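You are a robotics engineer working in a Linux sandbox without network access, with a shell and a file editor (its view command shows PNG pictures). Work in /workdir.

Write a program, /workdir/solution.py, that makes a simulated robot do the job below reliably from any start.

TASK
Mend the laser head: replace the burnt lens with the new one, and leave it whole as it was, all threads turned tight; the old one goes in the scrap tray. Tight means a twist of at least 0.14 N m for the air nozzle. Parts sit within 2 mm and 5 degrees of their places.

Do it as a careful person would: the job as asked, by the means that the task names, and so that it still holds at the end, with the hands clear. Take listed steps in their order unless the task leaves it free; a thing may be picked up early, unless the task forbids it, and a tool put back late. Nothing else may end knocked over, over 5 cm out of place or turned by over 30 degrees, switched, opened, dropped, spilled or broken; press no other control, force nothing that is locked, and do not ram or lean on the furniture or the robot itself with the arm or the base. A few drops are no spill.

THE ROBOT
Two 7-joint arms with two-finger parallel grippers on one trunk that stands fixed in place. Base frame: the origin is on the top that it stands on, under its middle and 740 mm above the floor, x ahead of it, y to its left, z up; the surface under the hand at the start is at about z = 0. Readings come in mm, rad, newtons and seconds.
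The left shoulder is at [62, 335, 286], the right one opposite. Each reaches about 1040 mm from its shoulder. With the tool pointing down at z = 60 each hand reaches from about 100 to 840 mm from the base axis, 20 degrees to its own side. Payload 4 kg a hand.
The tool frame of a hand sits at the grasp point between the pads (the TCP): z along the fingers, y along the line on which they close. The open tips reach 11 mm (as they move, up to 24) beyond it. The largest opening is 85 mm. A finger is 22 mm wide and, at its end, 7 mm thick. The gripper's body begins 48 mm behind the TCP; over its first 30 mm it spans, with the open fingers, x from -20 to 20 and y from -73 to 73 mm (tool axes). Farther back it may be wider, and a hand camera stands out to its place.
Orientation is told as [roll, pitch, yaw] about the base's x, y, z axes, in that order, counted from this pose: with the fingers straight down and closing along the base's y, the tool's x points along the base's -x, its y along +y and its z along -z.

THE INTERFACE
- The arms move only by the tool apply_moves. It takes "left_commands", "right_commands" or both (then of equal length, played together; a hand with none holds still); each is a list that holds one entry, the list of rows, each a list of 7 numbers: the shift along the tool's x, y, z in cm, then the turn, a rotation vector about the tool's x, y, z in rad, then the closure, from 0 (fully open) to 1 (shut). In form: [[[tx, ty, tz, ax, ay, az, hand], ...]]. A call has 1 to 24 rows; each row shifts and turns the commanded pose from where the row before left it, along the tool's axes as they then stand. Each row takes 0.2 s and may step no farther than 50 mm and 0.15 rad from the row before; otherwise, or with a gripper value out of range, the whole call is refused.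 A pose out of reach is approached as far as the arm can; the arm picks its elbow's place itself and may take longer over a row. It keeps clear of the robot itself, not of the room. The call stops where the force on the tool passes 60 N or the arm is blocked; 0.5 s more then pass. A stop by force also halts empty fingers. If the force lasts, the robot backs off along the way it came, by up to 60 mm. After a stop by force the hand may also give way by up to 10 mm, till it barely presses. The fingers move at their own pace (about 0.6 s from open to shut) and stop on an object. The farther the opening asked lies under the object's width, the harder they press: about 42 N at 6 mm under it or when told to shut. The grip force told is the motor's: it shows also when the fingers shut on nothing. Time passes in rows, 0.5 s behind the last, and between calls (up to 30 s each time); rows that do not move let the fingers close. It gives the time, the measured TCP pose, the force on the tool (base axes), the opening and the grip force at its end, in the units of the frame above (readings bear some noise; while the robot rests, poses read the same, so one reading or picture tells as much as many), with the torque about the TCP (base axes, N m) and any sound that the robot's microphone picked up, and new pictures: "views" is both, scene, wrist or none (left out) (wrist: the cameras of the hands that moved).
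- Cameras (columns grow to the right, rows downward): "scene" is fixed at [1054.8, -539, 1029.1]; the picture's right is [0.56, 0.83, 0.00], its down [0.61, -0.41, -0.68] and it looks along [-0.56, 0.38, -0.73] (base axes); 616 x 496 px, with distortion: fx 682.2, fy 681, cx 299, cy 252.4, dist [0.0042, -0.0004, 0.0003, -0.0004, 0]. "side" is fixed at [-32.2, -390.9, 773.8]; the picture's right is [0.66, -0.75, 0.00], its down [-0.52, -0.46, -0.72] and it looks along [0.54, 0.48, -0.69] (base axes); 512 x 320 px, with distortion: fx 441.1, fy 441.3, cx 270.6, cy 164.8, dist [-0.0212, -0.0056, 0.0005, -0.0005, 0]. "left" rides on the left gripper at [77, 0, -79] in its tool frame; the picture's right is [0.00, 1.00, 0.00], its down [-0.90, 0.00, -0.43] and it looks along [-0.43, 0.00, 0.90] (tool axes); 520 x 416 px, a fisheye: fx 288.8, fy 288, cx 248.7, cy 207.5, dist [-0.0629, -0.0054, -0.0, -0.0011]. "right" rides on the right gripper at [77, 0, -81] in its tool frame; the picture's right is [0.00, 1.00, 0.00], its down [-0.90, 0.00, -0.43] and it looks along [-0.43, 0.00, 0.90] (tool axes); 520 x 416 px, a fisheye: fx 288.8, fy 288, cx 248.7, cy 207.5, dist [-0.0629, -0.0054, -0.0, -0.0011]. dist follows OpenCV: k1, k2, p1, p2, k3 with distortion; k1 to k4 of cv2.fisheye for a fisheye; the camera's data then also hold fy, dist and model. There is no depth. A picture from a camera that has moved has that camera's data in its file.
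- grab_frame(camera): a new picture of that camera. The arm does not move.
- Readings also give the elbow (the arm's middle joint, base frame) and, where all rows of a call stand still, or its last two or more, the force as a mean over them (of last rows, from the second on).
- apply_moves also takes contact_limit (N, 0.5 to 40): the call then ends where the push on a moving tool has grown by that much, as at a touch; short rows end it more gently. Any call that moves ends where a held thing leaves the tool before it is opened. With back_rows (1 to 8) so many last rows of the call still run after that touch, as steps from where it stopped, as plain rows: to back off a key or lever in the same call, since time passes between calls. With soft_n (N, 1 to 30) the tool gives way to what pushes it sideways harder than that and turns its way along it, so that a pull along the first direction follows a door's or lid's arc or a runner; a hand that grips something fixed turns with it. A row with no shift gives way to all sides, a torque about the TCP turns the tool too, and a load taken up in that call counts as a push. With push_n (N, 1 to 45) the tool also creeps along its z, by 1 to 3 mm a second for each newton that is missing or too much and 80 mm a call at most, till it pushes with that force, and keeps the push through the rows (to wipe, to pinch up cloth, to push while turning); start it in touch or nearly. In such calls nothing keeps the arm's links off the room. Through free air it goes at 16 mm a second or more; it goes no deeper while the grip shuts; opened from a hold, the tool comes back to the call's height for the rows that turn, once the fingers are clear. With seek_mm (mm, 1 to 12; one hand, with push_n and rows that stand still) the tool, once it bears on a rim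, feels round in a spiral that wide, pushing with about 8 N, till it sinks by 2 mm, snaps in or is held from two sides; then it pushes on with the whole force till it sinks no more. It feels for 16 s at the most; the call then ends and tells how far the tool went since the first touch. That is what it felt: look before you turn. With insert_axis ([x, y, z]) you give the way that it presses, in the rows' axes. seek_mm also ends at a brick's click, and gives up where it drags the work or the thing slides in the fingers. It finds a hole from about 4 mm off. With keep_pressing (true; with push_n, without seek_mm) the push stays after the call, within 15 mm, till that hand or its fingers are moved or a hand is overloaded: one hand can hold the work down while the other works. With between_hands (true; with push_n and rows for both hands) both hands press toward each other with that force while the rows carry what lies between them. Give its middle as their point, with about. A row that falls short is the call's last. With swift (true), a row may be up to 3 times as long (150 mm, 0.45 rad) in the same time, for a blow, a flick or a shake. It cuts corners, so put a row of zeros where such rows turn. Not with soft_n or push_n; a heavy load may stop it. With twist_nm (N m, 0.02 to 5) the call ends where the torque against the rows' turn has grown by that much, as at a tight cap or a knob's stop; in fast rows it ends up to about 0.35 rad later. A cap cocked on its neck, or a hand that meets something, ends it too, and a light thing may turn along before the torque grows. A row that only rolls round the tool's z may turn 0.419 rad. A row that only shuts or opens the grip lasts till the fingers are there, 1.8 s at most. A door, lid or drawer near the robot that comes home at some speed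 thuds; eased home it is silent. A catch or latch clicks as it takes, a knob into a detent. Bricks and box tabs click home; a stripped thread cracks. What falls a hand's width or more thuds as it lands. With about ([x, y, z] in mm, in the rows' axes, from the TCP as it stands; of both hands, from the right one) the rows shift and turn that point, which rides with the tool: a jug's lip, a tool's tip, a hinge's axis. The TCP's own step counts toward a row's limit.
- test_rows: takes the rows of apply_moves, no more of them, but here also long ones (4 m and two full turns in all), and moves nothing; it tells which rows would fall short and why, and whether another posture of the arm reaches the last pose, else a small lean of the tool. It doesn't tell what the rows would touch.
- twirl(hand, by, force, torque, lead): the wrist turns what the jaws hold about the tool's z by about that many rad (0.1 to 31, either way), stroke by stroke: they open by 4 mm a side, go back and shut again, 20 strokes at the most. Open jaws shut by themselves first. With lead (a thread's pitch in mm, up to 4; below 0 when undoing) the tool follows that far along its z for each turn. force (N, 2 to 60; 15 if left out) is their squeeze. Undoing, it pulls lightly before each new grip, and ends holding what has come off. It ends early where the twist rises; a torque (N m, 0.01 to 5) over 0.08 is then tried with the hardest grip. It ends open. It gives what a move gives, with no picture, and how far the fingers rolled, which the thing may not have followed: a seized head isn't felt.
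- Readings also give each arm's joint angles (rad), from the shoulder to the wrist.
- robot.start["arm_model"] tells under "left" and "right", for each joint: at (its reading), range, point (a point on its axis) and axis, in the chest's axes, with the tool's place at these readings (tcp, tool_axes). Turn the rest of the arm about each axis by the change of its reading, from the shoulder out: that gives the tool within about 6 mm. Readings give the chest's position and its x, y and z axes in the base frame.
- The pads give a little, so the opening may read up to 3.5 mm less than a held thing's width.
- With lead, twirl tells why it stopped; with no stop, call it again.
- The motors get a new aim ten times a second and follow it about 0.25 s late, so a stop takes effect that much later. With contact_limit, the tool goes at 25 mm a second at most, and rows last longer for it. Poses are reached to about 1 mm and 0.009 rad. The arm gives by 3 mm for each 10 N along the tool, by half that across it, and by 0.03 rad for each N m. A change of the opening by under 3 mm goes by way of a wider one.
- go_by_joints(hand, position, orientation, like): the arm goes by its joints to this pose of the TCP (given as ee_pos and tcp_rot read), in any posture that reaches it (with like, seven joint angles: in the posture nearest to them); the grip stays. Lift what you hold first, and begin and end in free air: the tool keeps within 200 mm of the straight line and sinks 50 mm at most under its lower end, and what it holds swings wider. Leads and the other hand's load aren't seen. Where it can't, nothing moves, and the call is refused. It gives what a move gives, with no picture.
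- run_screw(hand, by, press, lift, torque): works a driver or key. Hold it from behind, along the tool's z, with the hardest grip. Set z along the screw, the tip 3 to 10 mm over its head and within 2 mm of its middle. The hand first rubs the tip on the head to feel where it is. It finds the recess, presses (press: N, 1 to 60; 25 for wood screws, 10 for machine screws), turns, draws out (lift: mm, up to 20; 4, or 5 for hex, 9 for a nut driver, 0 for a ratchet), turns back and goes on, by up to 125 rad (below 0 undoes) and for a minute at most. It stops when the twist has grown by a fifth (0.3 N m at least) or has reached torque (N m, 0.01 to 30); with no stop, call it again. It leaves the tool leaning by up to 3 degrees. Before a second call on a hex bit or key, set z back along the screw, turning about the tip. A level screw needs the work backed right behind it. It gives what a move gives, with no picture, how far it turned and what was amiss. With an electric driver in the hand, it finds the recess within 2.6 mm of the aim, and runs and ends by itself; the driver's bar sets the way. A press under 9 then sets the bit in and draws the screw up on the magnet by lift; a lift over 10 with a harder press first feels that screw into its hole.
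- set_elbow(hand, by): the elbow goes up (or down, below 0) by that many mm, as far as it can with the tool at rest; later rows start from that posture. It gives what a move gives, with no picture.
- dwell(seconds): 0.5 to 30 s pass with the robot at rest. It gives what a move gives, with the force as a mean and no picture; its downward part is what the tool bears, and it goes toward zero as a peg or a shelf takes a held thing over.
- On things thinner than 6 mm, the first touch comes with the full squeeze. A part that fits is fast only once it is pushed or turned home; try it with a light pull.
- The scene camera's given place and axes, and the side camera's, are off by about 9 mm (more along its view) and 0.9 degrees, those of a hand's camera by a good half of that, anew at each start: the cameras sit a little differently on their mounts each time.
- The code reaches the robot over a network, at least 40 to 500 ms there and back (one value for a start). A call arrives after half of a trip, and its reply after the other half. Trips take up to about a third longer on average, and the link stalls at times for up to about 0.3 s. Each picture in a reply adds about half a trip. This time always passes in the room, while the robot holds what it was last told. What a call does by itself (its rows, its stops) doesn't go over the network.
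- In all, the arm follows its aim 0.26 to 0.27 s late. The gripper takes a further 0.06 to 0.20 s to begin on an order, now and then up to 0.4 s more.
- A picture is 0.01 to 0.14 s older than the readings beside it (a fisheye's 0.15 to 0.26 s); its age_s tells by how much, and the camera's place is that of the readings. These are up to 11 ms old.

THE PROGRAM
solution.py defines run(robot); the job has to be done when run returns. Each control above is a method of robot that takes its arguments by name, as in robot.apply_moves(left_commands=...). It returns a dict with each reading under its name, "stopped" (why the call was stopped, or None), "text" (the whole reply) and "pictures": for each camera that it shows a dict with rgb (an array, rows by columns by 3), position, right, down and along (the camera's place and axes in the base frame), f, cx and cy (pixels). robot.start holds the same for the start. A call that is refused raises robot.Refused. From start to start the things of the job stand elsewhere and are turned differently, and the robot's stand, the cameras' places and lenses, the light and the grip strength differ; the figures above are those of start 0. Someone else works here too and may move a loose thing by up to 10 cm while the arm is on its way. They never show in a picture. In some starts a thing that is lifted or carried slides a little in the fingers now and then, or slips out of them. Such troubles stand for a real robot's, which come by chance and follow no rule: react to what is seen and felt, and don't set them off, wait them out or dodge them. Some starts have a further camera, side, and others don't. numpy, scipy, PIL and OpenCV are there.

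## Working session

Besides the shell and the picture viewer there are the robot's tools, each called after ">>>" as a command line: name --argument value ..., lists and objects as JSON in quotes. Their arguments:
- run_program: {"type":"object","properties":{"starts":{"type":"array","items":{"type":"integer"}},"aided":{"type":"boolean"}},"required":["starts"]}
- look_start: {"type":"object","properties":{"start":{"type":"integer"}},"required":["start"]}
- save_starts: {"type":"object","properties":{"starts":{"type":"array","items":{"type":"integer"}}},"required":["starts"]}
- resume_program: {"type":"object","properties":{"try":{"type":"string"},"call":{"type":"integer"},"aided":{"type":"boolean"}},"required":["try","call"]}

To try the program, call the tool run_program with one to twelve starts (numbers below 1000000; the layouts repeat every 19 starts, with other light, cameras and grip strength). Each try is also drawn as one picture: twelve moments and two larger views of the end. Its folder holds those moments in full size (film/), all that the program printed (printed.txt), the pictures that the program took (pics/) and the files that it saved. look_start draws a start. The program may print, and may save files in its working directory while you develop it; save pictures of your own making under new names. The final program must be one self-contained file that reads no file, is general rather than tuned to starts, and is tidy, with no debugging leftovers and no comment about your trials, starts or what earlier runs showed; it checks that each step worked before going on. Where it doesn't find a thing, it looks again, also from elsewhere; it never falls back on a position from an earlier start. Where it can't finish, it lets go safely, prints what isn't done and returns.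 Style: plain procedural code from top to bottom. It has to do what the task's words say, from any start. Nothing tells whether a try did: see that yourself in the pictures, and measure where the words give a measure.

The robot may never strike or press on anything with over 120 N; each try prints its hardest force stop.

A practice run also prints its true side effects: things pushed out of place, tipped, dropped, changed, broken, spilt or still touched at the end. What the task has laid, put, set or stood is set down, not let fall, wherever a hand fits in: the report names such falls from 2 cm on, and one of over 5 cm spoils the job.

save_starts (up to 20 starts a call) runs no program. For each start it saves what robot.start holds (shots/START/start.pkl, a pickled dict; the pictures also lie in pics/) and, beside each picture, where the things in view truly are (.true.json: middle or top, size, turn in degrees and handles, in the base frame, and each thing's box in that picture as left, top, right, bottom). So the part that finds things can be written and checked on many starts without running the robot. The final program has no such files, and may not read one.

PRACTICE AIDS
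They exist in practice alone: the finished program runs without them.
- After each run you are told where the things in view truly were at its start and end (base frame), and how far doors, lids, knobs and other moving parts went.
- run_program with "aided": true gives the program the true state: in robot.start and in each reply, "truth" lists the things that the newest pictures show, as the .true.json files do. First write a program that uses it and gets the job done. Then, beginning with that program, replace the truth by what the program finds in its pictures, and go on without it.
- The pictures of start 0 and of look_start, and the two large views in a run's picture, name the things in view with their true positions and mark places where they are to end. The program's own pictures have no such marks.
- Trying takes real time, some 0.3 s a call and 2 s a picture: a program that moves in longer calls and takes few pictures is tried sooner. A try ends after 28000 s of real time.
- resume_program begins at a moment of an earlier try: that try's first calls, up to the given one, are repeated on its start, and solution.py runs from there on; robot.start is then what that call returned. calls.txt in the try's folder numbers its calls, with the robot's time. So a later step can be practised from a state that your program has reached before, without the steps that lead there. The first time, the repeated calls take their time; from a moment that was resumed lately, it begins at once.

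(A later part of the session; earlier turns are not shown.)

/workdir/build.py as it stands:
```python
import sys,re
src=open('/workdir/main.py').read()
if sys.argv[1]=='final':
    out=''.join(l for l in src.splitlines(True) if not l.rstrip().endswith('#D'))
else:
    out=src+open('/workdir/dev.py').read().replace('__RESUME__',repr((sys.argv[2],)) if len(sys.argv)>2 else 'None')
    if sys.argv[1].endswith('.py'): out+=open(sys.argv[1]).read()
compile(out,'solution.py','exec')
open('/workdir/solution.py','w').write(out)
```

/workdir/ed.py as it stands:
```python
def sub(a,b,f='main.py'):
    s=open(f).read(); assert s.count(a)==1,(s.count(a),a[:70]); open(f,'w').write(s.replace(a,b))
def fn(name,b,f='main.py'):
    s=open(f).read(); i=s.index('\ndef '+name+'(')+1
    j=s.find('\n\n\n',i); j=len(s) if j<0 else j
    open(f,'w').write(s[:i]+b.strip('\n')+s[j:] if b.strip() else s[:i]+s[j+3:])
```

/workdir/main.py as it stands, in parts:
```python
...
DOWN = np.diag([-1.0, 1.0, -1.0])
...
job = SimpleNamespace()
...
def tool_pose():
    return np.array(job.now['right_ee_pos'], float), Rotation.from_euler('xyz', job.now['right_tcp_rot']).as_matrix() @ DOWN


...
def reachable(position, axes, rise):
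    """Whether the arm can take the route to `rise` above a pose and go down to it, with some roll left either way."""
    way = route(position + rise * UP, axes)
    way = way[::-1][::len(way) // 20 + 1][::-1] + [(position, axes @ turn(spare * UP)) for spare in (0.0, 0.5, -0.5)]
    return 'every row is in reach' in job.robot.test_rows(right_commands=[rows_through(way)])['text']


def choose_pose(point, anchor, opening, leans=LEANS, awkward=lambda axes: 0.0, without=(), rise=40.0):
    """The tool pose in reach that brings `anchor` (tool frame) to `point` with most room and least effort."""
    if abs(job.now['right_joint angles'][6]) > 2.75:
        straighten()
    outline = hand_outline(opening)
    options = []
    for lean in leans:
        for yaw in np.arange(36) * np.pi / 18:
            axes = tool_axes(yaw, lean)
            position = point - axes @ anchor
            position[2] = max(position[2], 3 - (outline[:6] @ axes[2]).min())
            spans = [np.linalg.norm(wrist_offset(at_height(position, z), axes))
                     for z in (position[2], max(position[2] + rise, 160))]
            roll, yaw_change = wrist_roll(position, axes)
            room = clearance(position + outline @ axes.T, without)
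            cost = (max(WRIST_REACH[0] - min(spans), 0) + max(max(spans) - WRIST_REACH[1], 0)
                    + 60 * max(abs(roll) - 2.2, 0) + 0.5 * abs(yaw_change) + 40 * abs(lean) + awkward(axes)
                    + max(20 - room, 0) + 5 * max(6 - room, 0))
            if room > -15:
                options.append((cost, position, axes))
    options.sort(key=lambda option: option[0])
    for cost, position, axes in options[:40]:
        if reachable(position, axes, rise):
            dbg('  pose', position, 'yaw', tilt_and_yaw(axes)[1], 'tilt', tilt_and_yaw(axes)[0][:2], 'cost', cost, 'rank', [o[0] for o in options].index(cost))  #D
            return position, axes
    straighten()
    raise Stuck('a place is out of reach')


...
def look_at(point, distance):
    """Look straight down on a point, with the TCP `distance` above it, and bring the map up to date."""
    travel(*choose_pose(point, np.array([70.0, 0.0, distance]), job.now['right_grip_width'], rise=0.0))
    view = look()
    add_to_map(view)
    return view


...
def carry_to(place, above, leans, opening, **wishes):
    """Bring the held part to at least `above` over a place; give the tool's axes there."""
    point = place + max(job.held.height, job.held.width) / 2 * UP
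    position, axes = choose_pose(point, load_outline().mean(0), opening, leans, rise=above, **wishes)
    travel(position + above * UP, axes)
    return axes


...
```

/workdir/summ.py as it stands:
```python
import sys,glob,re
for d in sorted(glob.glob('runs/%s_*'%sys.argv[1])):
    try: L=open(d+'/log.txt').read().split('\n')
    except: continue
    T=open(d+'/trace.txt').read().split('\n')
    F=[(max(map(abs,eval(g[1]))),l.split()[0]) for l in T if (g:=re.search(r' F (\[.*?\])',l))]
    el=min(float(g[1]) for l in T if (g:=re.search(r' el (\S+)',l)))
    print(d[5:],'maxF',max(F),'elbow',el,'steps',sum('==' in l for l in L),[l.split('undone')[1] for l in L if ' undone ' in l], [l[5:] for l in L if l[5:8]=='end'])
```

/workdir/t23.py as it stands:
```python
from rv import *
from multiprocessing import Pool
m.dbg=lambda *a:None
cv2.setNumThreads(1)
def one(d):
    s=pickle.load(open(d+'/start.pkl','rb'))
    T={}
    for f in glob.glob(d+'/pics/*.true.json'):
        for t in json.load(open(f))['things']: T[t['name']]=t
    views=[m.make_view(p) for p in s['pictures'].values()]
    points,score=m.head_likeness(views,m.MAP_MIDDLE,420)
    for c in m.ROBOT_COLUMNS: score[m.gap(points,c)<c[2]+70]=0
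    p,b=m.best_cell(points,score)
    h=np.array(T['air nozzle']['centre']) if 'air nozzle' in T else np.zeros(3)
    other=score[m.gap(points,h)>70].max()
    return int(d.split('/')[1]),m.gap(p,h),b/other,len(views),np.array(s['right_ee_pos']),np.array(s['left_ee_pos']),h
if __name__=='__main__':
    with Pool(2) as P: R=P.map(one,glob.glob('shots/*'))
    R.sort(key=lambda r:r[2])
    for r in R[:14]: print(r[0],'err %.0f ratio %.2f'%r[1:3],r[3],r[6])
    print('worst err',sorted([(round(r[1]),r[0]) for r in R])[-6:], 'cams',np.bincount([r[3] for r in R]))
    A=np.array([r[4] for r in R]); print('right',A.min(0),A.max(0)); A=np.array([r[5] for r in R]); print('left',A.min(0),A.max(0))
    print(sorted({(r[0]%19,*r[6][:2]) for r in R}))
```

>>> run_program --starts '[50,51,52,53,54,55,56,57,58,59,61,64]' --aided false

```text
start 50: the program ran to its end; ended at 442 s after 314 calls; force stops 0; side effects: none; picture: runs/041_start50/film.png
truly, at the start (base frame, mm): new lens middle [497.0, -17.0, 9.0], turned 127.0 degrees; air nozzle middle [572.0, -63.0, 102.0], turned -6.0 degrees; head scrap top [842.0, -116.0, 4.0], turned -6.0 degrees; leaflet middle [624.0, 182.0, 133.0], turned -16.0 degrees
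truly, at the end (base frame, mm): new lens middle [571.0, -63.0, 79.0], turned 126.0 degrees; air nozzle middle [572.0, -63.0, 102.0], turned 3.0 degrees; burnt lens middle [846.0, -116.0, 13.0], turned -6.0 degrees; head scrap top [843.0, -116.0, 4.0], turned -6.0 degrees; leaflet middle [624.0, 182.0, 133.0], turned -16.0 degrees; scrap tray middle [843.0, -116.0, 11.0], turned -6.0 degrees
The laser head is mended.
 314 end t 441.800 real 706

start 51: the program ran to its end; ended at 499 s after 333 calls; force stops 0; side effects: none; picture: runs/041_start51/film.png
truly, at the start (base frame, mm): new lens middle [643.0, -19.0, 9.0], turned 80.0 degrees; air nozzle middle [472.0, -63.0, 102.0], turned -6.0 degrees; head scrap top [742.0, -116.0, 4.0], turned -6.0 degrees; leaflet middle [535.0, 136.0, 133.0], turned -6.0 degrees
truly, at the end (base frame, mm): new lens middle [472.0, -63.0, 79.0], turned 80.0 degrees; air nozzle middle [472.0, -63.0, 102.0], turned -12.0 degrees; burnt lens middle [744.0, -112.0, 13.0], turned -46.0 degrees; head scrap top [743.0, -116.0, 4.0], turned -6.0 degrees; leaflet middle [535.0, 136.0, 133.0], turned -6.0 degrees; scrap tray middle [743.0, -116.0, 11.0], turned -6.0 degrees
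The laser head is mended.
 333 end t 498.800 real 769

start 52: the program ran to its end; ended at 534 s after 322 calls; force stops 0; side effects: none; picture: runs/041_start52/film.png
truly, at the start (base frame, mm): new lens middle [222.0, 137.0, 9.0], turned -59.0 degrees; air nozzle middle [337.0, 178.0, 102.0], turned -96.0 degrees; head scrap top [284.0, -56.0, 4.0], turned -23.0 degrees; scrap tray middle [284.0, -56.0, 11.0], turned -23.0 degrees; leaflet middle [578.0, 244.0, 133.0], turned -108.0 degrees
truly, at the end (base frame, mm): new lens middle [337.0, 178.0, 79.0], turned -61.0 degrees; air nozzle middle [337.0, 178.0, 102.0], turned -76.0 degrees; burnt lens middle [286.0, -54.0, 13.0], turned 174.0 degrees; head scrap top [284.0, -55.0, 4.0], turned -23.0 degrees; leaflet middle [578.0, 244.0, 133.0], turned -108.0 degrees; scrap tray middle [284.0, -55.0, 11.0], turned -23.0 degrees
The laser head is mended.
 322 end t 534.000 real 842

start 53: the program ran to its end; ended at 596 s after 464 calls; force stops 0; side effects: none; picture: runs/041_start53/film.png
truly, at the start (base frame, mm): new lens middle [587.0, -162.0, 9.0], turned -5.0 degrees; air nozzle middle [472.0, -63.0, 102.0], turned -6.0 degrees; head scrap top [742.0, -116.0, 4.0], turned -6.0 degrees; leaflet middle [407.0, 157.0, 133.0], turned -21.0 degrees; scrap tray middle [742.0, -116.0, 11.0], turned -6.0 degrees
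truly, at the end (base frame, mm): new lens middle [472.0, -63.0, 79.0], turned -46.0 degrees; air nozzle middle [472.0, -63.0, 102.0], turned -17.0 degrees; burnt lens middle [737.0, -112.0, 13.0], turned 37.0 degrees; head scrap top [743.0, -116.0, 4.0], turned -6.0 degrees; leaflet middle [407.0, 157.0, 133.0], turned -21.0 degrees; scrap tray middle [743.0, -116.0, 11.0], turned -6.0 degrees
 110 SOUND ['heard: thud']
 110 STOP stopped in row 6 (right hand): the held thing left the tool; the commanded pose is now the measured one
 110 SLIPPED air ring [ 446.4 -176.2  119.1] 21.300
 110 MISHAP take the air ring off
 116 ON HEAD air ring [463.53 -45.3  115.     0.     0.  ] 4.977 0.156
 120 ON HEAD spacer [470.28 -61.99 103.     0.     0.  ] 5.934 0.993
 268 OVERTURNED air ring
 291 ON HEAD spacer [471.11 -63.29 103.     0.     0.  ] 5.776 0.965
 320 ON HEAD spacer [470.88 -63.21 103.     0.     0.  ] 5.925 0.984
 350 ON HEAD spacer [471.77 -63.76 103.     0.     0.  ] 5.769 0.983
The laser head is mended.
 464 end t 596.400 real 1036

start 54: the program ran to its end; ended at 455 s after 320 calls; force stops 0; side effects: none; picture: runs/041_start54/film.png
truly, at the start (base frame, mm): new lens middle [575.0, 48.0, 9.0], turned -58.0 degrees; air nozzle middle [472.0, -63.0, 102.0], turned -6.0 degrees; head scrap top [703.0, -64.0, 4.0], turned 102.0 degrees; leaflet middle [518.0, 191.0, 133.0], turned 3.0 degrees
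truly, at the end (base frame, mm): new lens middle [472.0, -62.0, 79.0], turned -58.0 degrees; air nozzle middle [472.0, -63.0, 102.0], turned 3.0 degrees; burnt lens middle [706.0, -62.0, 13.0], turned -77.0 degrees; head scrap top [703.0, -64.0, 4.0], turned 102.0 degrees; leaflet middle [518.0, 191.0, 133.0], turned 3.0 degrees; scrap tray middle [703.0, -64.0, 11.0], turned 102.0 degrees
The laser head is mended.
 320 end t 455.200 real 752

start 55: the program ran to its end; ended at 511 s after 312 calls; force stops 0; side effects: none; picture: runs/041_start55/film.png
truly, at the start (base frame, mm): new lens middle [148.0, 70.0, 9.0], turned -153.0 degrees; air nozzle middle [287.0, 178.0, 102.0], turned -96.0 degrees; head scrap top [223.0, -57.0, 4.0], turned 175.0 degrees; leaflet middle [481.0, 200.0, 133.0], turned -84.0 degrees; scrap tray middle [223.0, -57.0, 11.0], turned 175.0 degrees
truly, at the end (base frame, mm): new lens middle [287.0, 178.0, 79.0], turned -155.0 degrees; air nozzle middle [287.0, 178.0, 102.0], turned -113.0 degrees; burnt lens middle [222.0, -55.0, 13.0], turned -66.0 degrees; head scrap top [223.0, -57.0, 4.0], turned 175.0 degrees; leaflet middle [481.0, 200.0, 133.0], turned -84.0 degrees; scrap tray middle [223.0, -57.0, 11.0], turned 175.0 degrees
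The laser head is mended.
 312 end t 510.400 real 768

start 56: the program ran to its end; ended at 543 s after 343 calls; force stops 0; side effects: none; picture: runs/041_start56/film.png
truly, at the start (base frame, mm): new lens middle [37.0, -113.0, 9.0], turned 157.0 degrees; air nozzle middle [237.0, 28.0, 102.0], turned -96.0 degrees; head scrap top [127.0, -168.0, 4.0], turned -77.0 degrees; leaflet middle [517.0, -71.0, 133.0], turned -98.0 degrees
truly, at the end (base frame, mm): new lens middle [237.0, 28.0, 79.0], turned 157.0 degrees; air nozzle middle [237.0, 28.0, 102.0], turned -132.0 degrees; burnt lens middle [124.0, -168.0, 13.0], turned -168.0 degrees; head scrap top [127.0, -168.0, 4.0], turned -77.0 degrees; scrap tray middle [127.0, -168.0, 11.0], turned -77.0 degrees; leaflet middle [517.0, -71.0, 133.0], turned -98.0 degrees
 169 TRAVEL SHORT [  45.72 -112.39   64.67] [  40.8 -114.6  170.1] None
 264 SLID air nozzle [-5.44 -5.6   0.03] -0.029 11.016 [-1.38 -0.24 -7.07] [-0.03 -0.01 -1.  ]
The laser head is mended.
 343 end t 542.600 real 851

start 57: the program ran to its end; ended at 431 s after 315 calls; force stops 0; side effects: none; picture: runs/041_start57/film.png
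truly, at the start (base frame, mm): new lens middle [492.0, 23.0, 9.0], turned 71.0 degrees; air nozzle middle [322.0, -13.0, 102.0], turned -6.0 degrees; head scrap top [592.0, -66.0, 4.0], turned -6.0 degrees; leaflet middle [335.0, 197.0, 133.0], turned -2.0 degrees; scrap tray middle [592.0, -66.0, 11.0], turned -6.0 degrees
truly, at the end (base frame, mm): new lens middle [322.0, -14.0, 79.0], turned 70.0 degrees; air nozzle middle [322.0, -13.0, 102.0], turned -116.0 degrees; burnt lens middle [592.0, -66.0, 13.0], turned 24.0 degrees; head scrap top [592.0, -66.0, 4.0], turned -6.0 degrees; leaflet middle [335.0, 197.0, 133.0], turned -2.0 degrees; scrap tray middle [592.0, -66.0, 11.0], turned -6.0 degrees
The laser head is mended.
 315 end t 431.300 real 710

start 58: the program ran to its end; ended at 503 s after 313 calls; force stops 0; side effects: none; picture: runs/041_start58/film.png
truly, at the start (base frame, mm): new lens middle [341.0, 183.0, 9.0], turned 138.0 degrees; air nozzle middle [237.0, 228.0, 102.0], turned -96.0 degrees; head scrap top [183.0, -42.0, 4.0], turned -96.0 degrees; leaflet middle [521.0, 139.0, 133.0], turned -97.0 degrees; scrap tray middle [183.0, -42.0, 11.0], turned -96.0 degrees
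truly, at the end (base frame, mm): new lens middle [237.0, 229.0, 79.0], turned 139.0 degrees; air nozzle middle [237.0, 228.0, 102.0], turned -37.0 degrees; burnt lens middle [182.0, -43.0, 13.0], turned -146.0 degrees; head scrap top [183.0, -42.0, 4.0], turned -96.0 degrees; leaflet middle [521.0, 139.0, 133.0], turned -97.0 degrees; scrap tray middle [183.0, -42.0, 11.0], turned -96.0 degrees
The laser head is mended.
 313 end t 502.400 real 790

start 59: the program ran to its end; ended at 458 s after 322 calls; force stops 0; side effects: none; picture: runs/041_start59/film.png
truly, at the start (base frame, mm): new lens middle [211.0, 145.0, 9.0], turned 141.0 degrees; air nozzle middle [337.0, 178.0, 102.0], turned -96.0 degrees; head scrap top [283.0, -92.0, 4.0], turned -96.0 degrees; leaflet middle [559.0, 246.0, 133.0], turned -112.0 degrees; scrap tray middle [283.0, -92.0, 11.0], turned -96.0 degrees
truly, at the end (base frame, mm): new lens middle [336.0, 178.0, 79.0], turned 120.0 degrees; air nozzle middle [337.0, 178.0, 102.0], turned -71.0 degrees; burnt lens middle [283.0, -93.0, 13.0], turned 124.0 degrees; head scrap top [283.0, -92.0, 4.0], turned -96.0 degrees; leaflet middle [559.0, 246.0, 133.0], turned -112.0 degrees; scrap tray middle [283.0, -92.0, 11.0], turned -96.0 degrees
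The laser head is mended.
 322 end t 457.700 real 748

start 61: the program ran to its end; ended at 590 s after 386 calls; force stops 0; side effects: none; picture: runs/041_start61/film.png
truly, at the start (base frame, mm): new lens middle [487.0, 46.0, 9.0], turned 150.0 degrees; air nozzle middle [322.0, -13.0, 102.0], turned -6.0 degrees; head scrap top [592.0, -67.0, 4.0], turned -6.0 degrees; leaflet middle [469.0, 222.0, 133.0], turned 1.0 degrees; scrap tray middle [592.0, -67.0, 11.0], turned -6.0 degrees
truly, at the end (base frame, mm): new lens middle [322.0, -14.0, 79.0], turned 148.0 degrees; air nozzle middle [322.0, -13.0, 102.0], turned -84.0 degrees; burnt lens middle [597.0, -68.0, 13.0], turned 25.0 degrees; head scrap top [592.0, -67.0, 4.0], turned -6.0 degrees; leaflet middle [469.0, 222.0, 133.0], turned 1.0 degrees; scrap tray middle [592.0, -67.0, 11.0], turned -6.0 degrees
 108 SLIPPED air ring [207.2   7.   92.5] 21.300
 108 MISHAP take the air ring off
 114 ON HEAD air ring None 0.000 0.000
 118 ON HEAD spacer [322.49 -13.95 103.     0.     0.  ] 6.229 0.935
 248 OVERTURNED air ring
 260 STOP stopped in row 8 (right hand): the held thing left the tool; the commanded pose is now the measured one
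 260 SLIPPED air ring [224.9  63.5 129.6] 21.200
 260 MISHAP fit the air ring
 266 ON HEAD air ring [327.97  -6.64 115.     0.     0.  ] 4.962 0.190
 270 ON HEAD spacer [321.33 -14.04 103.     0.     0.  ] 6.125 0.985
The laser head is mended.
 386 end t 590.300 real 927

start 64: the program ran to its end; ended at 543 s after 341 calls; force stops 0; side effects: none; picture: runs/041_start64/film.png
truly, at the start (base frame, mm): new lens middle [381.0, 208.0, 9.0], turned 123.0 degrees; air nozzle middle [287.0, 228.0, 102.0], turned -96.0 degrees; head scrap top [253.0, -19.0, 4.0], turned -36.0 degrees; scrap tray middle [253.0, -19.0, 11.0], turned -36.0 degrees; leaflet middle [546.0, 248.0, 133.0], turned -96.0 degrees
truly, at the end (base frame, mm): new lens middle [287.0, 229.0, 79.0], turned 123.0 degrees; air nozzle middle [287.0, 228.0, 102.0], turned -78.0 degrees; burnt lens middle [253.0, -19.0, 13.0], turned -55.0 degrees; head scrap top [253.0, -19.0, 4.0], turned -36.0 degrees; leaflet middle [546.0, 248.0, 133.0], turned -96.0 degrees; scrap tray middle [253.0, -19.0, 11.0], turned -36.0 degrees
  85 SOUND ['heard: thud']
  85 STOP stopped in row 8 (right hand): the held thing left the tool; the commanded pose is now the measured one
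  85 SLIPPED air nozzle [197.  148.1 118.1] 32.900
  85 MISHAP take the air nozzle off
  91 ON HEAD air nozzle [290.28 217.45 160.     0.     0.  ] 7.717 0.801
 100 ON HEAD air ring [287.24 226.86 115.     0.     0.  ] 5.357 0.946
The laser head is mended.
 341 end t 543.200 real 870
```

```bash
cd /workdir && python summ.py 041; awk '($1>=160 && $1<=180)||($1>=248 && $1<=300)' runs/041_start56/log.txt | grep -v " tray\|roll" | cut -c1-160; sed -n '/^16[7-9] /p;/^17[0-3] /p' runs/041_start56/trace.txt | cut -c1-200; echo; awk '($1>=80 && $1<=112)' runs/041_start64/log.txt | grep -v " tray\|roll" | cut -c1-160
```

```text
041_start50 maxF (5.0, '298') elbow 429.5 steps 11 [' 0.136'] ['end t 441.800 real 706']
041_start51 maxF (6.2, '60') elbow 331.5 steps 11 [' -0.022'] ['end t 498.800 real 769']
041_start52 maxF (4.5, '70') elbow 435.1 steps 11 [' -0.020'] ['end t 534.000 real 842']
041_start53 maxF (5.3, '70') elbow 328.3 steps 18 [' 0.078'] ['end t 596.400 real 1036']
041_start54 maxF (5.1, '283') elbow 445.0 steps 11 [' 0.144'] ['end t 455.200 real 752']
041_start55 maxF (5.1, '67') elbow 451.1 steps 11 [' 0.226'] ['end t 510.400 real 768']
041_start56 maxF (5.2, '65') elbow 484.8 steps 12 [' -0.055'] ['end t 542.600 real 851']
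041_start57 maxF (7.9, '278') elbow 479.8 steps 11 [' 0.046'] ['end t 431.300 real 710']
041_start58 maxF (3.7, '279') elbow 470.5 steps 11 [' 0.085'] ['end t 502.400 real 790']
041_start59 maxF (6.1, '274') elbow 453.0 steps 11 [' 0.089'] ['end t 457.700 real 748']
041_start61 maxF (5.8, '371') elbow 447.1 steps 14 [' -0.151'] ['end t 590.300 real 927']
041_start64 maxF (4.4, '61') elbow 464.0 steps 12 [' 0.135'] ['end t 543.200 real 870']
 160   see new lens [  36.75 -113.97   17.      0.      0.  ] edge 5.740 match 0.997
 167   pose [  45.72 -112.39   31.17] yaw -2.967 tilt [-0.09  0.49] cost 74.353 rank 6
 169 TRAVEL SHORT [  45.72 -112.39   64.67] [  40.8 -114.6  170.1] None
 174   two views [  36.73 -113.67   16.57    0.      0.  ] 7.527 match 0.572 rim 0.589
 178   grip new lens 29.900 17.400 hold [-2.36 -0.   14.86] -0.501 [0.8, -0.6, 0.0]
 180   pose [245.81  30.15 105.4 ] yaw -2.967 tilt [-0.09  0.49] cost 20.041 rank 0
 248   pose [255.88 132.61 170.  ] yaw 2.793 tilt [ 0. -0.] cost 0.002 rank 0
 251   see air nozzle [321.47 109.36  74.     0.     0.  ] edge 10.797 match 1.000
 252   pose [321.47 109.36  42.  ] yaw 2.967 tilt [ 0. -0.] cost 0.086 rank 0
 256   two views [321.45 109.29  73.74  -0.    -0.  ] 10.672 match 0.902 rim 0.015
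 260   grip air nozzle 41.300 17.700 hold [  0.03  -0.   -33.6 ] -0.003 [-0.5, 0.8, 0.5]
 264   hold air nozzle [  0.03  -0.   -33.6 ] shift [-5.44 -5.6   0.03] lean -0.029 edge 3.971
 264 SLID air nozzle [-5.44 -5.6   0.03] -0.029 11.016 [-1.38 -0.24 -7.07] [-0.03 -0.01 -1.  ]
 265   pose [321.16 107.76  66.9 ] yaw 2.967 tilt [0.   0.03] cost 1.151 rank 0
 268   set down -1.193 0.500
 270 == fit the air nozzle t 414.900 real 625
 271   pose [251.5  120.08 170.  ] yaw 2.967 tilt [ 0. -0.] cost 0.002 rank 0
 274   see air nozzle [320.79 107.94  74.     0.     0.  ] edge 10.914 match 0.998
 275   pose [320.79 107.94  42.  ] yaw 2.967 tilt [ 0. -0.] cost 0.003 rank 0
 279   two views [320.81 108.05  73.88   0.     0.  ] 10.694 match 0.900 rim 0.016
 283   grip air nozzle 40.800 17.300 hold [  0.54   0.   -33.7 ] 0.000 [0.3, -1.2, -0.1]
 287   hold air nozzle [  0.54   0.   -33.7 ] shift [-0.34 -0.59  0.  ] lean -0.005 edge 10.703
 288   pose [236.1   28.07 108.3 ] yaw 2.967 tilt [ 0. -0.] cost 0.002 rank 0
 291   hold air nozzle [  0.54  -0.59 -33.7 ] shift [-0.62  0.17  0.  ] lean -0.008 edge 11.044
 296   above [-0.47 -0.63 46.8 ]
 298   down [-0.03  0.56  0.1 ] [0.5, 0.2, -0.1]
 299 == turn the air nozzle tight t 455.600 real 699
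167 test every row is in reach
168 apply 1  t 276.6 p [-19.6, -147.2, 168.7] r [0.002, -0.002, -2.62] F [-0.1, -0.1, 0.6] Tz 0.06 w 47.9 j7 0.11 el 489.3 
169 apply 11  t 279.1 p [40.8, -114.6, 170.1] r [-0.011, -0.464, -2.937] F [0.4, -0.8, -0.4] Tz -0.02 w 47.9 j7 0.22 el 583.0 
170 apply 2  t 280.2 p [8.3, -132.1, 189.8] r [-0.012, -0.46, -2.937] F [-0.3, -0.5, 0.2] Tz 0.0 w 47.9 j7 0.136 el 593.2 
171 set_e  {'hand': 'right', 'by': 150} t 282.6 p [8.7, -131.6, 189.6] r [-0.011, -0.462, -2.937] F [-0.2, -0.1, 0.3] Tz -0.01 w 47.9 j7 -0.452 el 701.0 
172 apply 7  t 285.0 p [45.2, -113.0, 62.2] r [0.004, -0.5, -2.974] F [0.6, -0.3, -0.1] Tz 0.01 w 47.9 j7 0.272 el 589.8 
173 dwell  {'seconds': 0.5} t 286.2 p [45.1, -112.8, 62.5] r [0.002, -0.497, -2.972] F [-0.7, -0.4, -0.4] Tz 0.0 w 47.9 j7 0.271 el 590.1 

  83   hold air nozzle [  0.   0. -34.] shift [-0.01 -0.11  0.  ] lean 0.047 edge 11.493
  84   pose [196.07 148.22  40.  ] yaw -1.396 tilt [0.01 0.  ] cost 0.457 rank 0
  85 SOUND ['heard: thud']
  85 STOP stopped in row 8 (right hand): the held thing left the tool; the commanded pose is now the measured one
  85 SLIPPED air nozzle [197.  148.1 118.1] 32.900
  85 MISHAP take the air nozzle off
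  85 == see where the parts are t 165.200 real 233
  88   pose [299.26 159.22 252.  ] yaw -1.396 tilt [ 0. -0.] cost 0.001 rank 0
  91 ON HEAD air nozzle [290.28 217.45 160.     0.     0.  ] 7.717 0.801
  91   is_at air ring [-5.57  3.26 -0.03] edge 5.779 colour 0.654
  92   pose [290.28 217.45 126.  ] yaw -1.396 tilt [ 0. -0.] cost 0.001 rank 0
  96   two views [290.94 215.07 138.     0.44   0.15] 5.700 match 0.031 rim 0.338
  97   pose [299.26 159.22 221.  ] yaw -1.396 tilt [ 0. -0.] cost 0.001 rank 0
 100 ON HEAD air ring [287.24 226.86 115.     0.     0.  ] 5.357 0.946
 101   pose [287.24 226.86 129.5 ] yaw -1.396 tilt [ 0. -0.] cost 0.003 rank 0
 105   two views [287.62 226.53 109.67   0.     0.  ] 7.246 match 0.847 rim 0.524
 106   pose [299.26 159.22 170.  ] yaw -1.396 tilt [ 0. -0.] cost 0.001 rank 0
 109   see air nozzle [197.27 138.88  74.     0.     0.  ] edge 12.912 match 0.845
 110   pose [209.42  69.94 170.  ] yaw -1.396 tilt [ 0. -0.] cost 0.001 rank 0
```

```bash
cd /workdir && sed "s/views=\[m.make_view(p) for p in s\['pictures'\].values()\]/views=[m.make_view(p) for k,p in s['pictures'].items() if k!='side']/" t23.py > t27.py && python t27.py | head -15 | cut -c1-200
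python build.py final && wc -l solution.py && awk 'length>120{print FILENAME": "FNR": "length}' solution.py; grep -n "dbg\|#D\|truth\|open(" solution.py
python - <<'EOF'
import ast,re,collections
src=open('/workdir/solution.py').read(); t=ast.parse(src)
loads=collections.Counter(n.id for n in ast.walk(t) if isinstance(n,ast.Name) and isinstance(n.ctx,ast.Load))
for n in t.body:
    if isinstance(n,(ast.FunctionDef,ast.ClassDef)) and not loads[n.name]: print('unused',n.name)
    if isinstance(n,ast.Assign) and not loads[n.targets[0].id]: print('unused',n.targets[0].id)
    if isinstance(n,ast.FunctionDef):
        l={x.id for x in ast.walk(n) if isinstance(x,ast.Name) and isinstance(x.ctx,ast.Load)}
        s={x.id for x in ast.walk(n) if isinstance(x,ast.Name) and isinstance(x.ctx,ast.Store)}|{a.arg for a in n.args.args}
        if s-l-{'_'}: print(n.name,'unused locals',s-l-{'_'})
        top={k.name for k in t.body if isinstance(k,ast.FunctionDef)}
        if s&top: print(n.name,'shadows',s&top)
EOF
```

```text
6 err 5 ratio 2.33 3 [237.  28. 102.]
1011 err 26 ratio 2.55 3 [322. -13. 102.]
1045 err 9 ratio 2.67 3 [322. -13. 102.]
1040 err 23 ratio 2.71 3 [337. 178. 102.]
5 err 17 ratio 2.74 3 [237. 128. 102.]
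1034 err 6 ratio 2.89 3 [237. 128. 102.]
9 err 8 ratio 2.91 3 [237. 128. 102.]
23 err 19 ratio 3.00 3 [322. -13. 102.]
33 err 4 ratio 3.06 3 [337. 178. 102.]
8 err 17 ratio 3.11 3 [237. 128. 102.]
1012 err 14 ratio 3.16 3 [237. 128. 102.]
1025 err 16 ratio 3.21 3 [237.  28. 102.]
1010 err 15 ratio 3.23 3 [287. 178. 102.]
0 err 19 ratio 3.24 3 [322. -13. 102.]
worst err [(22, 31), (23, 30), (23, 1030), (23, 1040), (24, 1023), (26, 1011)] cams [ 0  0  0 98]
1309 solution.py
solution.py: 389: 124
645:def in_the_open(view, part, points):
678:    share *= in_the_open(view, part, points) & (gap(points, middle) <= reach) & (gap(points, job.head) > 36)
693:    match *= in_the_open(view, part, points) & (gap(points, job.head) > (60 if part is NOZZLE else 30))
wrist_roll shadows {'roll'}
upright_axes shadows {'roll'}
reachable shadows {'rise'}
choose_pose shadows {'rise', 'roll'}
view_from shadows {'roll'}
find_head shadows {'roll'}
unused run
```

```bash
cd /workdir && python - <<'EOF'
from ed import *
import re
sub("""    return np.array(job.now['right_ee_pos'], float), Rotation.from_euler('xyz', job.now['right_tcp_rot']).as_matrix() @ DOWN
""","""    axes = Rotation.from_euler('xyz', job.now['right_tcp_rot']).as_matrix() @ DOWN
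    return np.array(job.now['right_ee_pos'], float), axes
""")
s=open('main.py').read()
def ren(name,pairs):
    global s
    i=s.index('\ndef '+name+'('); j=s.index('\n\n\n',i+1); b=s[i:j]
    for a,c in pairs: b=re.sub(a,c,b)
    s=s[:i]+b+s[j:]
ren('wrist_roll',[(r'(?<![_\w])roll\b','wrist')])
ren('upright_axes',[(r'(?<![_\w])roll\b','wrist')])
ren('view_from',[(r'(?<![_\w])roll\b','wrist')])
ren('find_head',[(r'(?<![_\w])roll\b','wrist')])
ren('choose_pose',[(r'(?<![_\w])roll\b','wrist'),(r'\brise\b','above')])
ren('reachable',[(r'`rise` above','`above` over'),(r'\brise\b','above')])
s=s.replace('rise=0.0','above=0.0').replace('rise=above','above=above')
open('main.py','w').write(s)
EOF
grep -n "rise=" main.py; python build.py final; awk 'length>120{print FILENAME": "FNR": "length}' solution.py; sed -n '/^def wrist_roll/,/^def leg/p;/^def reachable/,/^def set_opening/p;/^def view_from/,/^def survey/p' solution.py
```

```text
def wrist_roll(position, axes):
    """About where the last joint would stand at a pose, and the yaw that takes it there from the present pose."""
    here, axes_here = tool_pose()
    bearings = [np.arctan2(*wrist_offset(*pose)[1::-1]) for pose in ((here, axes_here), (position, axes))]
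    swing = wrap(bearings[1] - bearings[0])
    joint = job.now['right_joint angles'][6]
    wrist = wrap(joint + tilt_and_yaw(axes)[1] - tilt_and_yaw(axes_here)[1] - swing)
    return wrist, wrist - joint + swing


def upright_axes(position, wrist):
    """The upright tool at a position with its last joint near `wrist`."""
    return tool_axes(wrist - wrist_roll(position, tool_axes(0.0))[0])


def leg(start, end, yaw_change, step):
def reachable(position, axes, above):
    """Whether the arm can take the route to `above` over a pose and go down to it, with some roll left either way."""
    way = route(position + above * UP, axes)
    way = way[::-1][::len(way) // 20 + 1][::-1] + [(position, axes @ turn(spare * UP)) for spare in (0.0, 0.5, -0.5)]
    return 'every row is in reach' in job.robot.test_rows(right_commands=[rows_through(way)])['text']


def choose_pose(point, anchor, opening, leans=LEANS, awkward=lambda axes: 0.0, without=(), above=40.0):
    """The tool pose in reach that brings `anchor` (tool frame) to `point` with most room and least effort."""
    if abs(job.now['right_joint angles'][6]) > 2.75:
        straighten()
    outline = hand_outline(opening)
    options = []
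    for lean in leans:
        for yaw in np.arange(36) * np.pi / 18:
            axes = tool_axes(yaw, lean)
            position = point - axes @ anchor
            position[2] = max(position[2], 3 - (outline[:6] @ axes[2]).min())
            spans = [np.linalg.norm(wrist_offset(at_height(position, z), axes))
                     for z in (position[2], max(position[2] + above, 160))]
            wrist, yaw_change = wrist_roll(position, axes)
            room = clearance(position + outline @ axes.T, without)
            cost = (max(WRIST_REACH[0] - min(spans), 0) + max(max(spans) - WRIST_REACH[1], 0)
                    + 60 * max(abs(wrist) - 2.2, 0) + 0.5 * abs(yaw_change) + 40 * abs(lean) + awkward(axes)
                    + max(20 - room, 0) + 5 * max(6 - room, 0))
            if room > -15:
                options.append((cost, position, axes))
    options.sort(key=lambda option: option[0])
    for cost, position, axes in options[:40]:
        if reachable(position, axes, above):
            return position, axes
    straighten()
    raise Stuck('a place is out of reach')


def set_opening(width):
def view_from(position, wrist, shift=0.0):
    """A view with the tool upright at a position, or shifted so that the camera comes nearer to being over it."""
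    axes = upright_axes(position, wrist)
    travel(position - shift * axes[:, 0], axes)
    return look()


def measure_head(guess, high):
    """Use the nozzle's tip to learn where the head is and how the hand camera sits; tell whether that worked."""
    for side in (1.6, 1.2):
        low = [view_from(at_height(guess, z), side * way, shift) for z, way, shift in
               ((240, -1, 40), (178, -1, 0), (178, 0, 50), (178, 0, 0), (178, 1, 0), (178, 1, 60), (250, 1, 0))]
        tip, mount, _ = calibrate(low, guess, np.zeros(6), rough=True)
        tip, mount, agreed = calibrate(low, tip, mount)
        if agreed:
            for wrist in (1.6, -1.6):
                straddle_nozzle(tip + 5 * UP, wrist)
                low.append(look())
            job.head, job.mount, _ = calibrate(low, tip, mount)
            survey([dict(view, pose=camera_pose(view, job.mount)) for view in high + low])
            return True
    return False


def find_head():
    """Go over the places that look most like the head until the nozzle shows at one of them."""
    views = [make_view(picture) for picture in job.robot.start['pictures'].values()]
    refuted = []
    for lookout in ([300, -50, 340], [480, -100, 340], [280, 120, 340], [400, -250, 340]):
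        for view in views:
            add_to_map(view)
        points, score = head_likeness(views, MAP_MIDDLE, 420)
        for place in refuted:
            score[gap(points, place) < 60] *= 0.3
        for column in ROBOT_COLUMNS:
            score[gap(points, column) < column[2] + 70] = 0
        place = best_cell(points, score)[0]
        park_left_arm(place)
        high = [view_from(place + 300 * UP, wrist) for wrist in (1.6, -1.6)]
        job.wood_tone = high[0]['wood tone']
        guess = at_height(best_cell(*head_likeness(high, place, 44))[0], NOZZLE_TOP)
        strength = np.mean([fit_part([view], NOZZLE, [*guess, 0, 0], [24, 24, 0, 0, 0])[1] for view in high])
        for view in high:
            add_to_map(view)
        if strength > 8.8 - 0.3 * len(refuted) and measure_head(guess, high):
            return
        refuted.append(place)
        views += [high[0], view_from(np.array(lookout, float), 0.0)]
    raise Stuck('the laser head was not found')


def survey(views):
```

```bash
cd /workdir && python - <<'EOF'
from ed import *
sub("    for cost, position, axes in options[:40]:","    for _, position, axes in options[:40]:")
sub("'cost', cost, 'rank', [o[0] for o in options].index(cost))","'cost', _, 'rank', [o[0] for o in options].index(_))")
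EOF
python build.py final && cp solution.py final_v1.py && cp main.py main_v6.py
```

```text
(no output)
```

>>> run_program --starts '[65,66,67,68,69,70,71,72,73,74,75,76]' --aided false

```text
start 65: the program ran to its end; ended at 478 s after 327 calls; force stops 0; side effects: none; picture: runs/042_start65/film.png
truly, at the start (base frame, mm): new lens middle [90.0, -60.0, 9.0], turned 92.0 degrees; air nozzle middle [237.0, 128.0, 102.0], turned -96.0 degrees; head scrap top [127.0, 79.0, 4.0], turned 145.0 degrees; leaflet middle [485.0, 150.0, 133.0], turned -92.0 degrees; scrap tray middle [127.0, 79.0, 11.0], turned 145.0 degrees
truly, at the end (base frame, mm): new lens middle [237.0, 128.0, 79.0], turned 94.0 degrees; air nozzle middle [237.0, 128.0, 102.0], turned -89.0 degrees; burnt lens middle [127.0, 81.0, 13.0], turned -95.0 degrees; head scrap top [127.0, 79.0, 4.0], turned 145.0 degrees; scrap tray middle [127.0, 79.0, 11.0], turned 145.0 degrees; leaflet middle [485.0, 150.0, 133.0], turned -92.0 degrees
The laser head is mended.

start 66: the program ran to its end; ended at 613 s after 319 calls; force stops 0; side effects: none; picture: runs/042_start66/film.png
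truly, at the start (base frame, mm): new lens middle [303.0, -55.0, 9.0], turned -162.0 degrees; air nozzle middle [237.0, 128.0, 102.0], turned -96.0 degrees; head scrap top [183.0, -142.0, 4.0], turned -96.0 degrees; leaflet middle [482.0, 98.0, 133.0], turned -85.0 degrees; scrap tray middle [183.0, -142.0, 11.0], turned -96.0 degrees
truly, at the end (base frame, mm): new lens middle [237.0, 129.0, 79.0], turned -163.0 degrees; air nozzle middle [237.0, 128.0, 102.0], turned -147.0 degrees; burnt lens middle [182.0, -143.0, 13.0], turned -156.0 degrees; head scrap top [183.0, -142.0, 4.0], turned -96.0 degrees; leaflet middle [482.0, 98.0, 133.0], turned -85.0 degrees; scrap tray middle [183.0, -142.0, 11.0], turned -96.0 degrees
The laser head is mended.

start 67: the program ran to its end; ended at 596 s after 329 calls; force stops 0; side effects: none; picture: runs/042_start67/film.png
truly, at the start (base frame, mm): new lens middle [223.0, 15.0, 13.0], turned -52.0 degrees; air nozzle middle [287.0, 178.0, 102.0], turned -96.0 degrees; head scrap top [233.0, -92.0, 4.0], turned -96.0 degrees; leaflet middle [509.0, 112.0, 133.0], turned -90.0 degrees; scrap tray middle [233.0, -92.0, 11.0], turned -96.0 degrees
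truly, at the end (base frame, mm): new lens middle [287.0, 179.0, 79.0], turned -53.0 degrees; air nozzle middle [287.0, 178.0, 102.0], turned -38.0 degrees; burnt lens middle [233.0, -98.0, 13.0], turned -58.0 degrees; head scrap top [233.0, -92.0, 4.0], turned -96.0 degrees; leaflet middle [509.0, 112.0, 133.0], turned -90.0 degrees; scrap tray middle [233.0, -92.0, 11.0], turned -96.0 degrees
The laser head is mended.

start 68: the program ran to its end; ended at 633 s after 423 calls; force stops 0; side effects: none; picture: runs/042_start68/film.png
truly, at the start (base frame, mm): new lens middle [606.0, -51.0, 11.0], turned -56.0 degrees; air nozzle middle [472.0, -63.0, 102.0], turned -6.0 degrees; head scrap top [742.0, -116.0, 4.0], turned -6.0 degrees; leaflet middle [417.0, 188.0, 133.0], turned -14.0 degrees
truly, at the end (base frame, mm): new lens middle [471.0, -63.0, 79.0], turned 23.0 degrees; air nozzle middle [472.0, -63.0, 102.0], turned -128.0 degrees; burnt lens middle [742.0, -116.0, 13.0], turned 94.0 degrees; head scrap top [742.0, -116.0, 4.0], turned -6.0 degrees; leaflet middle [417.0, 188.0, 133.0], turned -14.0 degrees; scrap tray middle [742.0, -116.0, 11.0], turned -6.0 degrees
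The laser head is mended.

start 69: the program ran to its end; ended at 565 s after 329 calls; force stops 0; side effects: none; picture: runs/042_start69/film.png
truly, at the start (base frame, mm): new lens middle [497.0, -17.0, 9.0], turned 126.0 degrees; air nozzle middle [572.0, -63.0, 102.0], turned -6.0 degrees; head scrap top [842.0, -117.0, 4.0], turned -6.0 degrees; leaflet middle [624.0, 182.0, 133.0], turned -16.0 degrees
truly, at the end (base frame, mm): new lens middle [571.0, -63.0, 79.0], turned 140.0 degrees; air nozzle middle [572.0, -63.0, 102.0], turned 54.0 degrees; burnt lens middle [848.0, -112.0, 13.0], turned -37.0 degrees; head scrap top [842.0, -117.0, 4.0], turned -6.0 degrees; leaflet middle [624.0, 182.0, 133.0], turned -16.0 degrees; scrap tray middle [842.0, -117.0, 11.0], turned -6.0 degrees
The laser head is mended.

start 70: the program ran to its end; ended at 467 s after 323 calls; force stops 0; side effects: none; picture: runs/042_start70/film.png
truly, at the start (base frame, mm): new lens middle [643.0, -20.0, 9.0], turned 80.0 degrees; air nozzle middle [472.0, -63.0, 102.0], turned -6.0 degrees; head scrap top [742.0, -117.0, 4.0], turned -6.0 degrees; leaflet middle [535.0, 135.0, 133.0], turned -6.0 degrees
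truly, at the end (base frame, mm): new lens middle [471.0, -63.0, 79.0], turned 82.0 degrees; air nozzle middle [472.0, -63.0, 102.0], turned -93.0 degrees; burnt lens middle [747.0, -118.0, 13.0], turned 44.0 degrees; head scrap top [743.0, -117.0, 4.0], turned -6.0 degrees; leaflet middle [535.0, 135.0, 133.0], turned -6.0 degrees; scrap tray middle [743.0, -117.0, 11.0], turned -6.0 degrees
The laser head is mended.

start 71: the program ran to its end; ended at 523 s after 318 calls; force stops 0; side effects: none; picture: runs/042_start71/film.png
truly, at the start (base frame, mm): new lens middle [222.0, 137.0, 9.0], turned -59.0 degrees; air nozzle middle [337.0, 178.0, 102.0], turned -96.0 degrees; head scrap top [284.0, -56.0, 4.0], turned -23.0 degrees; scrap tray middle [284.0, -56.0, 11.0], turned -23.0 degrees; leaflet middle [578.0, 244.0, 133.0], turned -108.0 degrees
truly, at the end (base frame, mm): new lens middle [337.0, 178.0, 79.0], turned -60.0 degrees; air nozzle middle [337.0, 178.0, 102.0], turned -69.0 degrees; burnt lens middle [284.0, -55.0, 13.0], turned -176.0 degrees; head scrap top [284.0, -55.0, 4.0], turned -23.0 degrees; leaflet middle [578.0, 244.0, 133.0], turned -108.0 degrees; scrap tray middle [284.0, -55.0, 11.0], turned -23.0 degrees
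The laser head is mended.

start 72: the program ran to its end; ended at 587 s after 555 calls; force stops 0; side effects: head swirl on the floor; picture: runs/042_start72/film.png
truly, at the start (base frame, mm): new lens middle [587.0, -162.0, 9.0], turned -5.0 degrees; air nozzle middle [472.0, -63.0, 102.0], turned -6.0 degrees; head scrap top [742.0, -116.0, 4.0], turned -6.0 degrees; leaflet middle [407.0, 157.0, 133.0], turned -21.0 degrees
truly, at the end (base frame, mm): new lens middle [472.0, -63.0, 79.0], turned -55.0 degrees; spacer ring middle [472.0, -64.0, 91.0], turned 2.0 degrees; air nozzle middle [367.0, -113.0, 37.0], turned 43.0 degrees; burnt lens middle [741.0, -118.0, 13.0], turned 84.0 degrees; head scrap top [742.0, -116.0, 4.0], turned -6.0 degrees; leaflet middle [444.0, 104.0, 133.0], turned 1.0 degrees; scrap tray middle [742.0, -116.0, 11.0], turned -6.0 degrees
A try to fit the air ring failed: the arm did not get where it should.
A try to fit the air ring failed: a place is out of reach.
A try to fit the air ring failed: a place is out of reach.
A try to fit the air ring failed: a place is out of reach.
Not done: see where the parts are; fit the air ring; fit the air nozzle; turn the air nozzle tight.

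start 73: the program ran to its end; ended at 497 s after 308 calls; force stops 0; side effects: none; picture: runs/042_start73/film.png
truly, at the start (base frame, mm): new lens middle [575.0, 48.0, 9.0], turned -58.0 degrees; air nozzle middle [472.0, -63.0, 102.0], turned -6.0 degrees; head scrap top [703.0, -64.0, 4.0], turned 102.0 degrees; leaflet middle [518.0, 191.0, 133.0], turned 3.0 degrees
truly, at the end (base frame, mm): new lens middle [472.0, -63.0, 79.0], turned -57.0 degrees; air nozzle middle [472.0, -63.0, 102.0], turned 10.0 degrees; burnt lens middle [705.0, -65.0, 13.0], turned -86.0 degrees; head scrap top [703.0, -64.0, 4.0], turned 102.0 degrees; leaflet middle [518.0, 191.0, 133.0], turned 3.0 degrees; scrap tray middle [703.0, -64.0, 11.0], turned 102.0 degrees
The laser head is mended.

start 74: the program ran to its end; ended at 469 s after 333 calls; force stops 0; side effects: none; picture: runs/042_start74/film.png
truly, at the start (base frame, mm): new lens middle [148.0, 70.0, 9.0], turned -153.0 degrees; air nozzle middle [287.0, 178.0, 102.0], turned -96.0 degrees; head scrap top [223.0, -57.0, 4.0], turned 175.0 degrees; leaflet middle [481.0, 200.0, 133.0], turned -84.0 degrees; scrap tray middle [223.0, -57.0, 11.0], turned 175.0 degrees
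truly, at the end (base frame, mm): new lens middle [287.0, 178.0, 79.0], turned -152.0 degrees; air nozzle middle [287.0, 178.0, 102.0], turned -122.0 degrees; burnt lens middle [222.0, -56.0, 13.0], turned -25.0 degrees; head scrap top [223.0, -57.0, 4.0], turned 175.0 degrees; leaflet middle [481.0, 200.0, 133.0], turned -84.0 degrees; scrap tray middle [223.0, -57.0, 11.0], turned 175.0 degrees
The laser head is mended.

start 75: the program ran to its end; ended at 585 s after 439 calls; force stops 0; side effects: none; picture: runs/042_start75/film.png
truly, at the start (base frame, mm): new lens middle [37.0, -113.0, 9.0], turned 157.0 degrees; air nozzle middle [237.0, 28.0, 102.0], turned -96.0 degrees; head scrap top [127.0, -168.0, 4.0], turned -77.0 degrees; leaflet middle [517.0, -71.0, 133.0], turned -98.0 degrees
truly, at the end (base frame, mm): new lens middle [236.0, 28.0, 79.0], turned -96.0 degrees; air nozzle middle [237.0, 28.0, 102.0], turned -115.0 degrees; burnt lens middle [122.0, -170.0, 13.0], turned -166.0 degrees; head scrap top [127.0, -168.0, 4.0], turned -77.0 degrees; scrap tray middle [127.0, -168.0, 11.0], turned -77.0 degrees; leaflet middle [517.0, -71.0, 133.0], turned -98.0 degrees
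The laser head is mended.

start 76: the program ran to its end; ended at 448 s after 330 calls; force stops 0; side effects: none; picture: runs/042_start76/film.png
truly, at the start (base frame, mm): new lens middle [492.0, 23.0, 9.0], turned 71.0 degrees; air nozzle middle [322.0, -13.0, 102.0], turned -6.0 degrees; head scrap top [592.0, -67.0, 4.0], turned -6.0 degrees; leaflet middle [335.0, 197.0, 133.0], turned -2.0 degrees; scrap tray middle [592.0, -67.0, 11.0], turned -6.0 degrees
truly, at the end (base frame, mm): new lens middle [321.0, -13.0, 79.0], turned 72.0 degrees; air nozzle middle [322.0, -13.0, 102.0], turned -42.0 degrees; burnt lens middle [593.0, -68.0, 13.0], turned 33.0 degrees; head scrap top [592.0, -67.0, 4.0], turned -6.0 degrees; leaflet middle [335.0, 197.0, 133.0], turned -2.0 degrees; scrap tray middle [592.0, -67.0, 11.0], turned -6.0 degrees
The laser head is mended.
```

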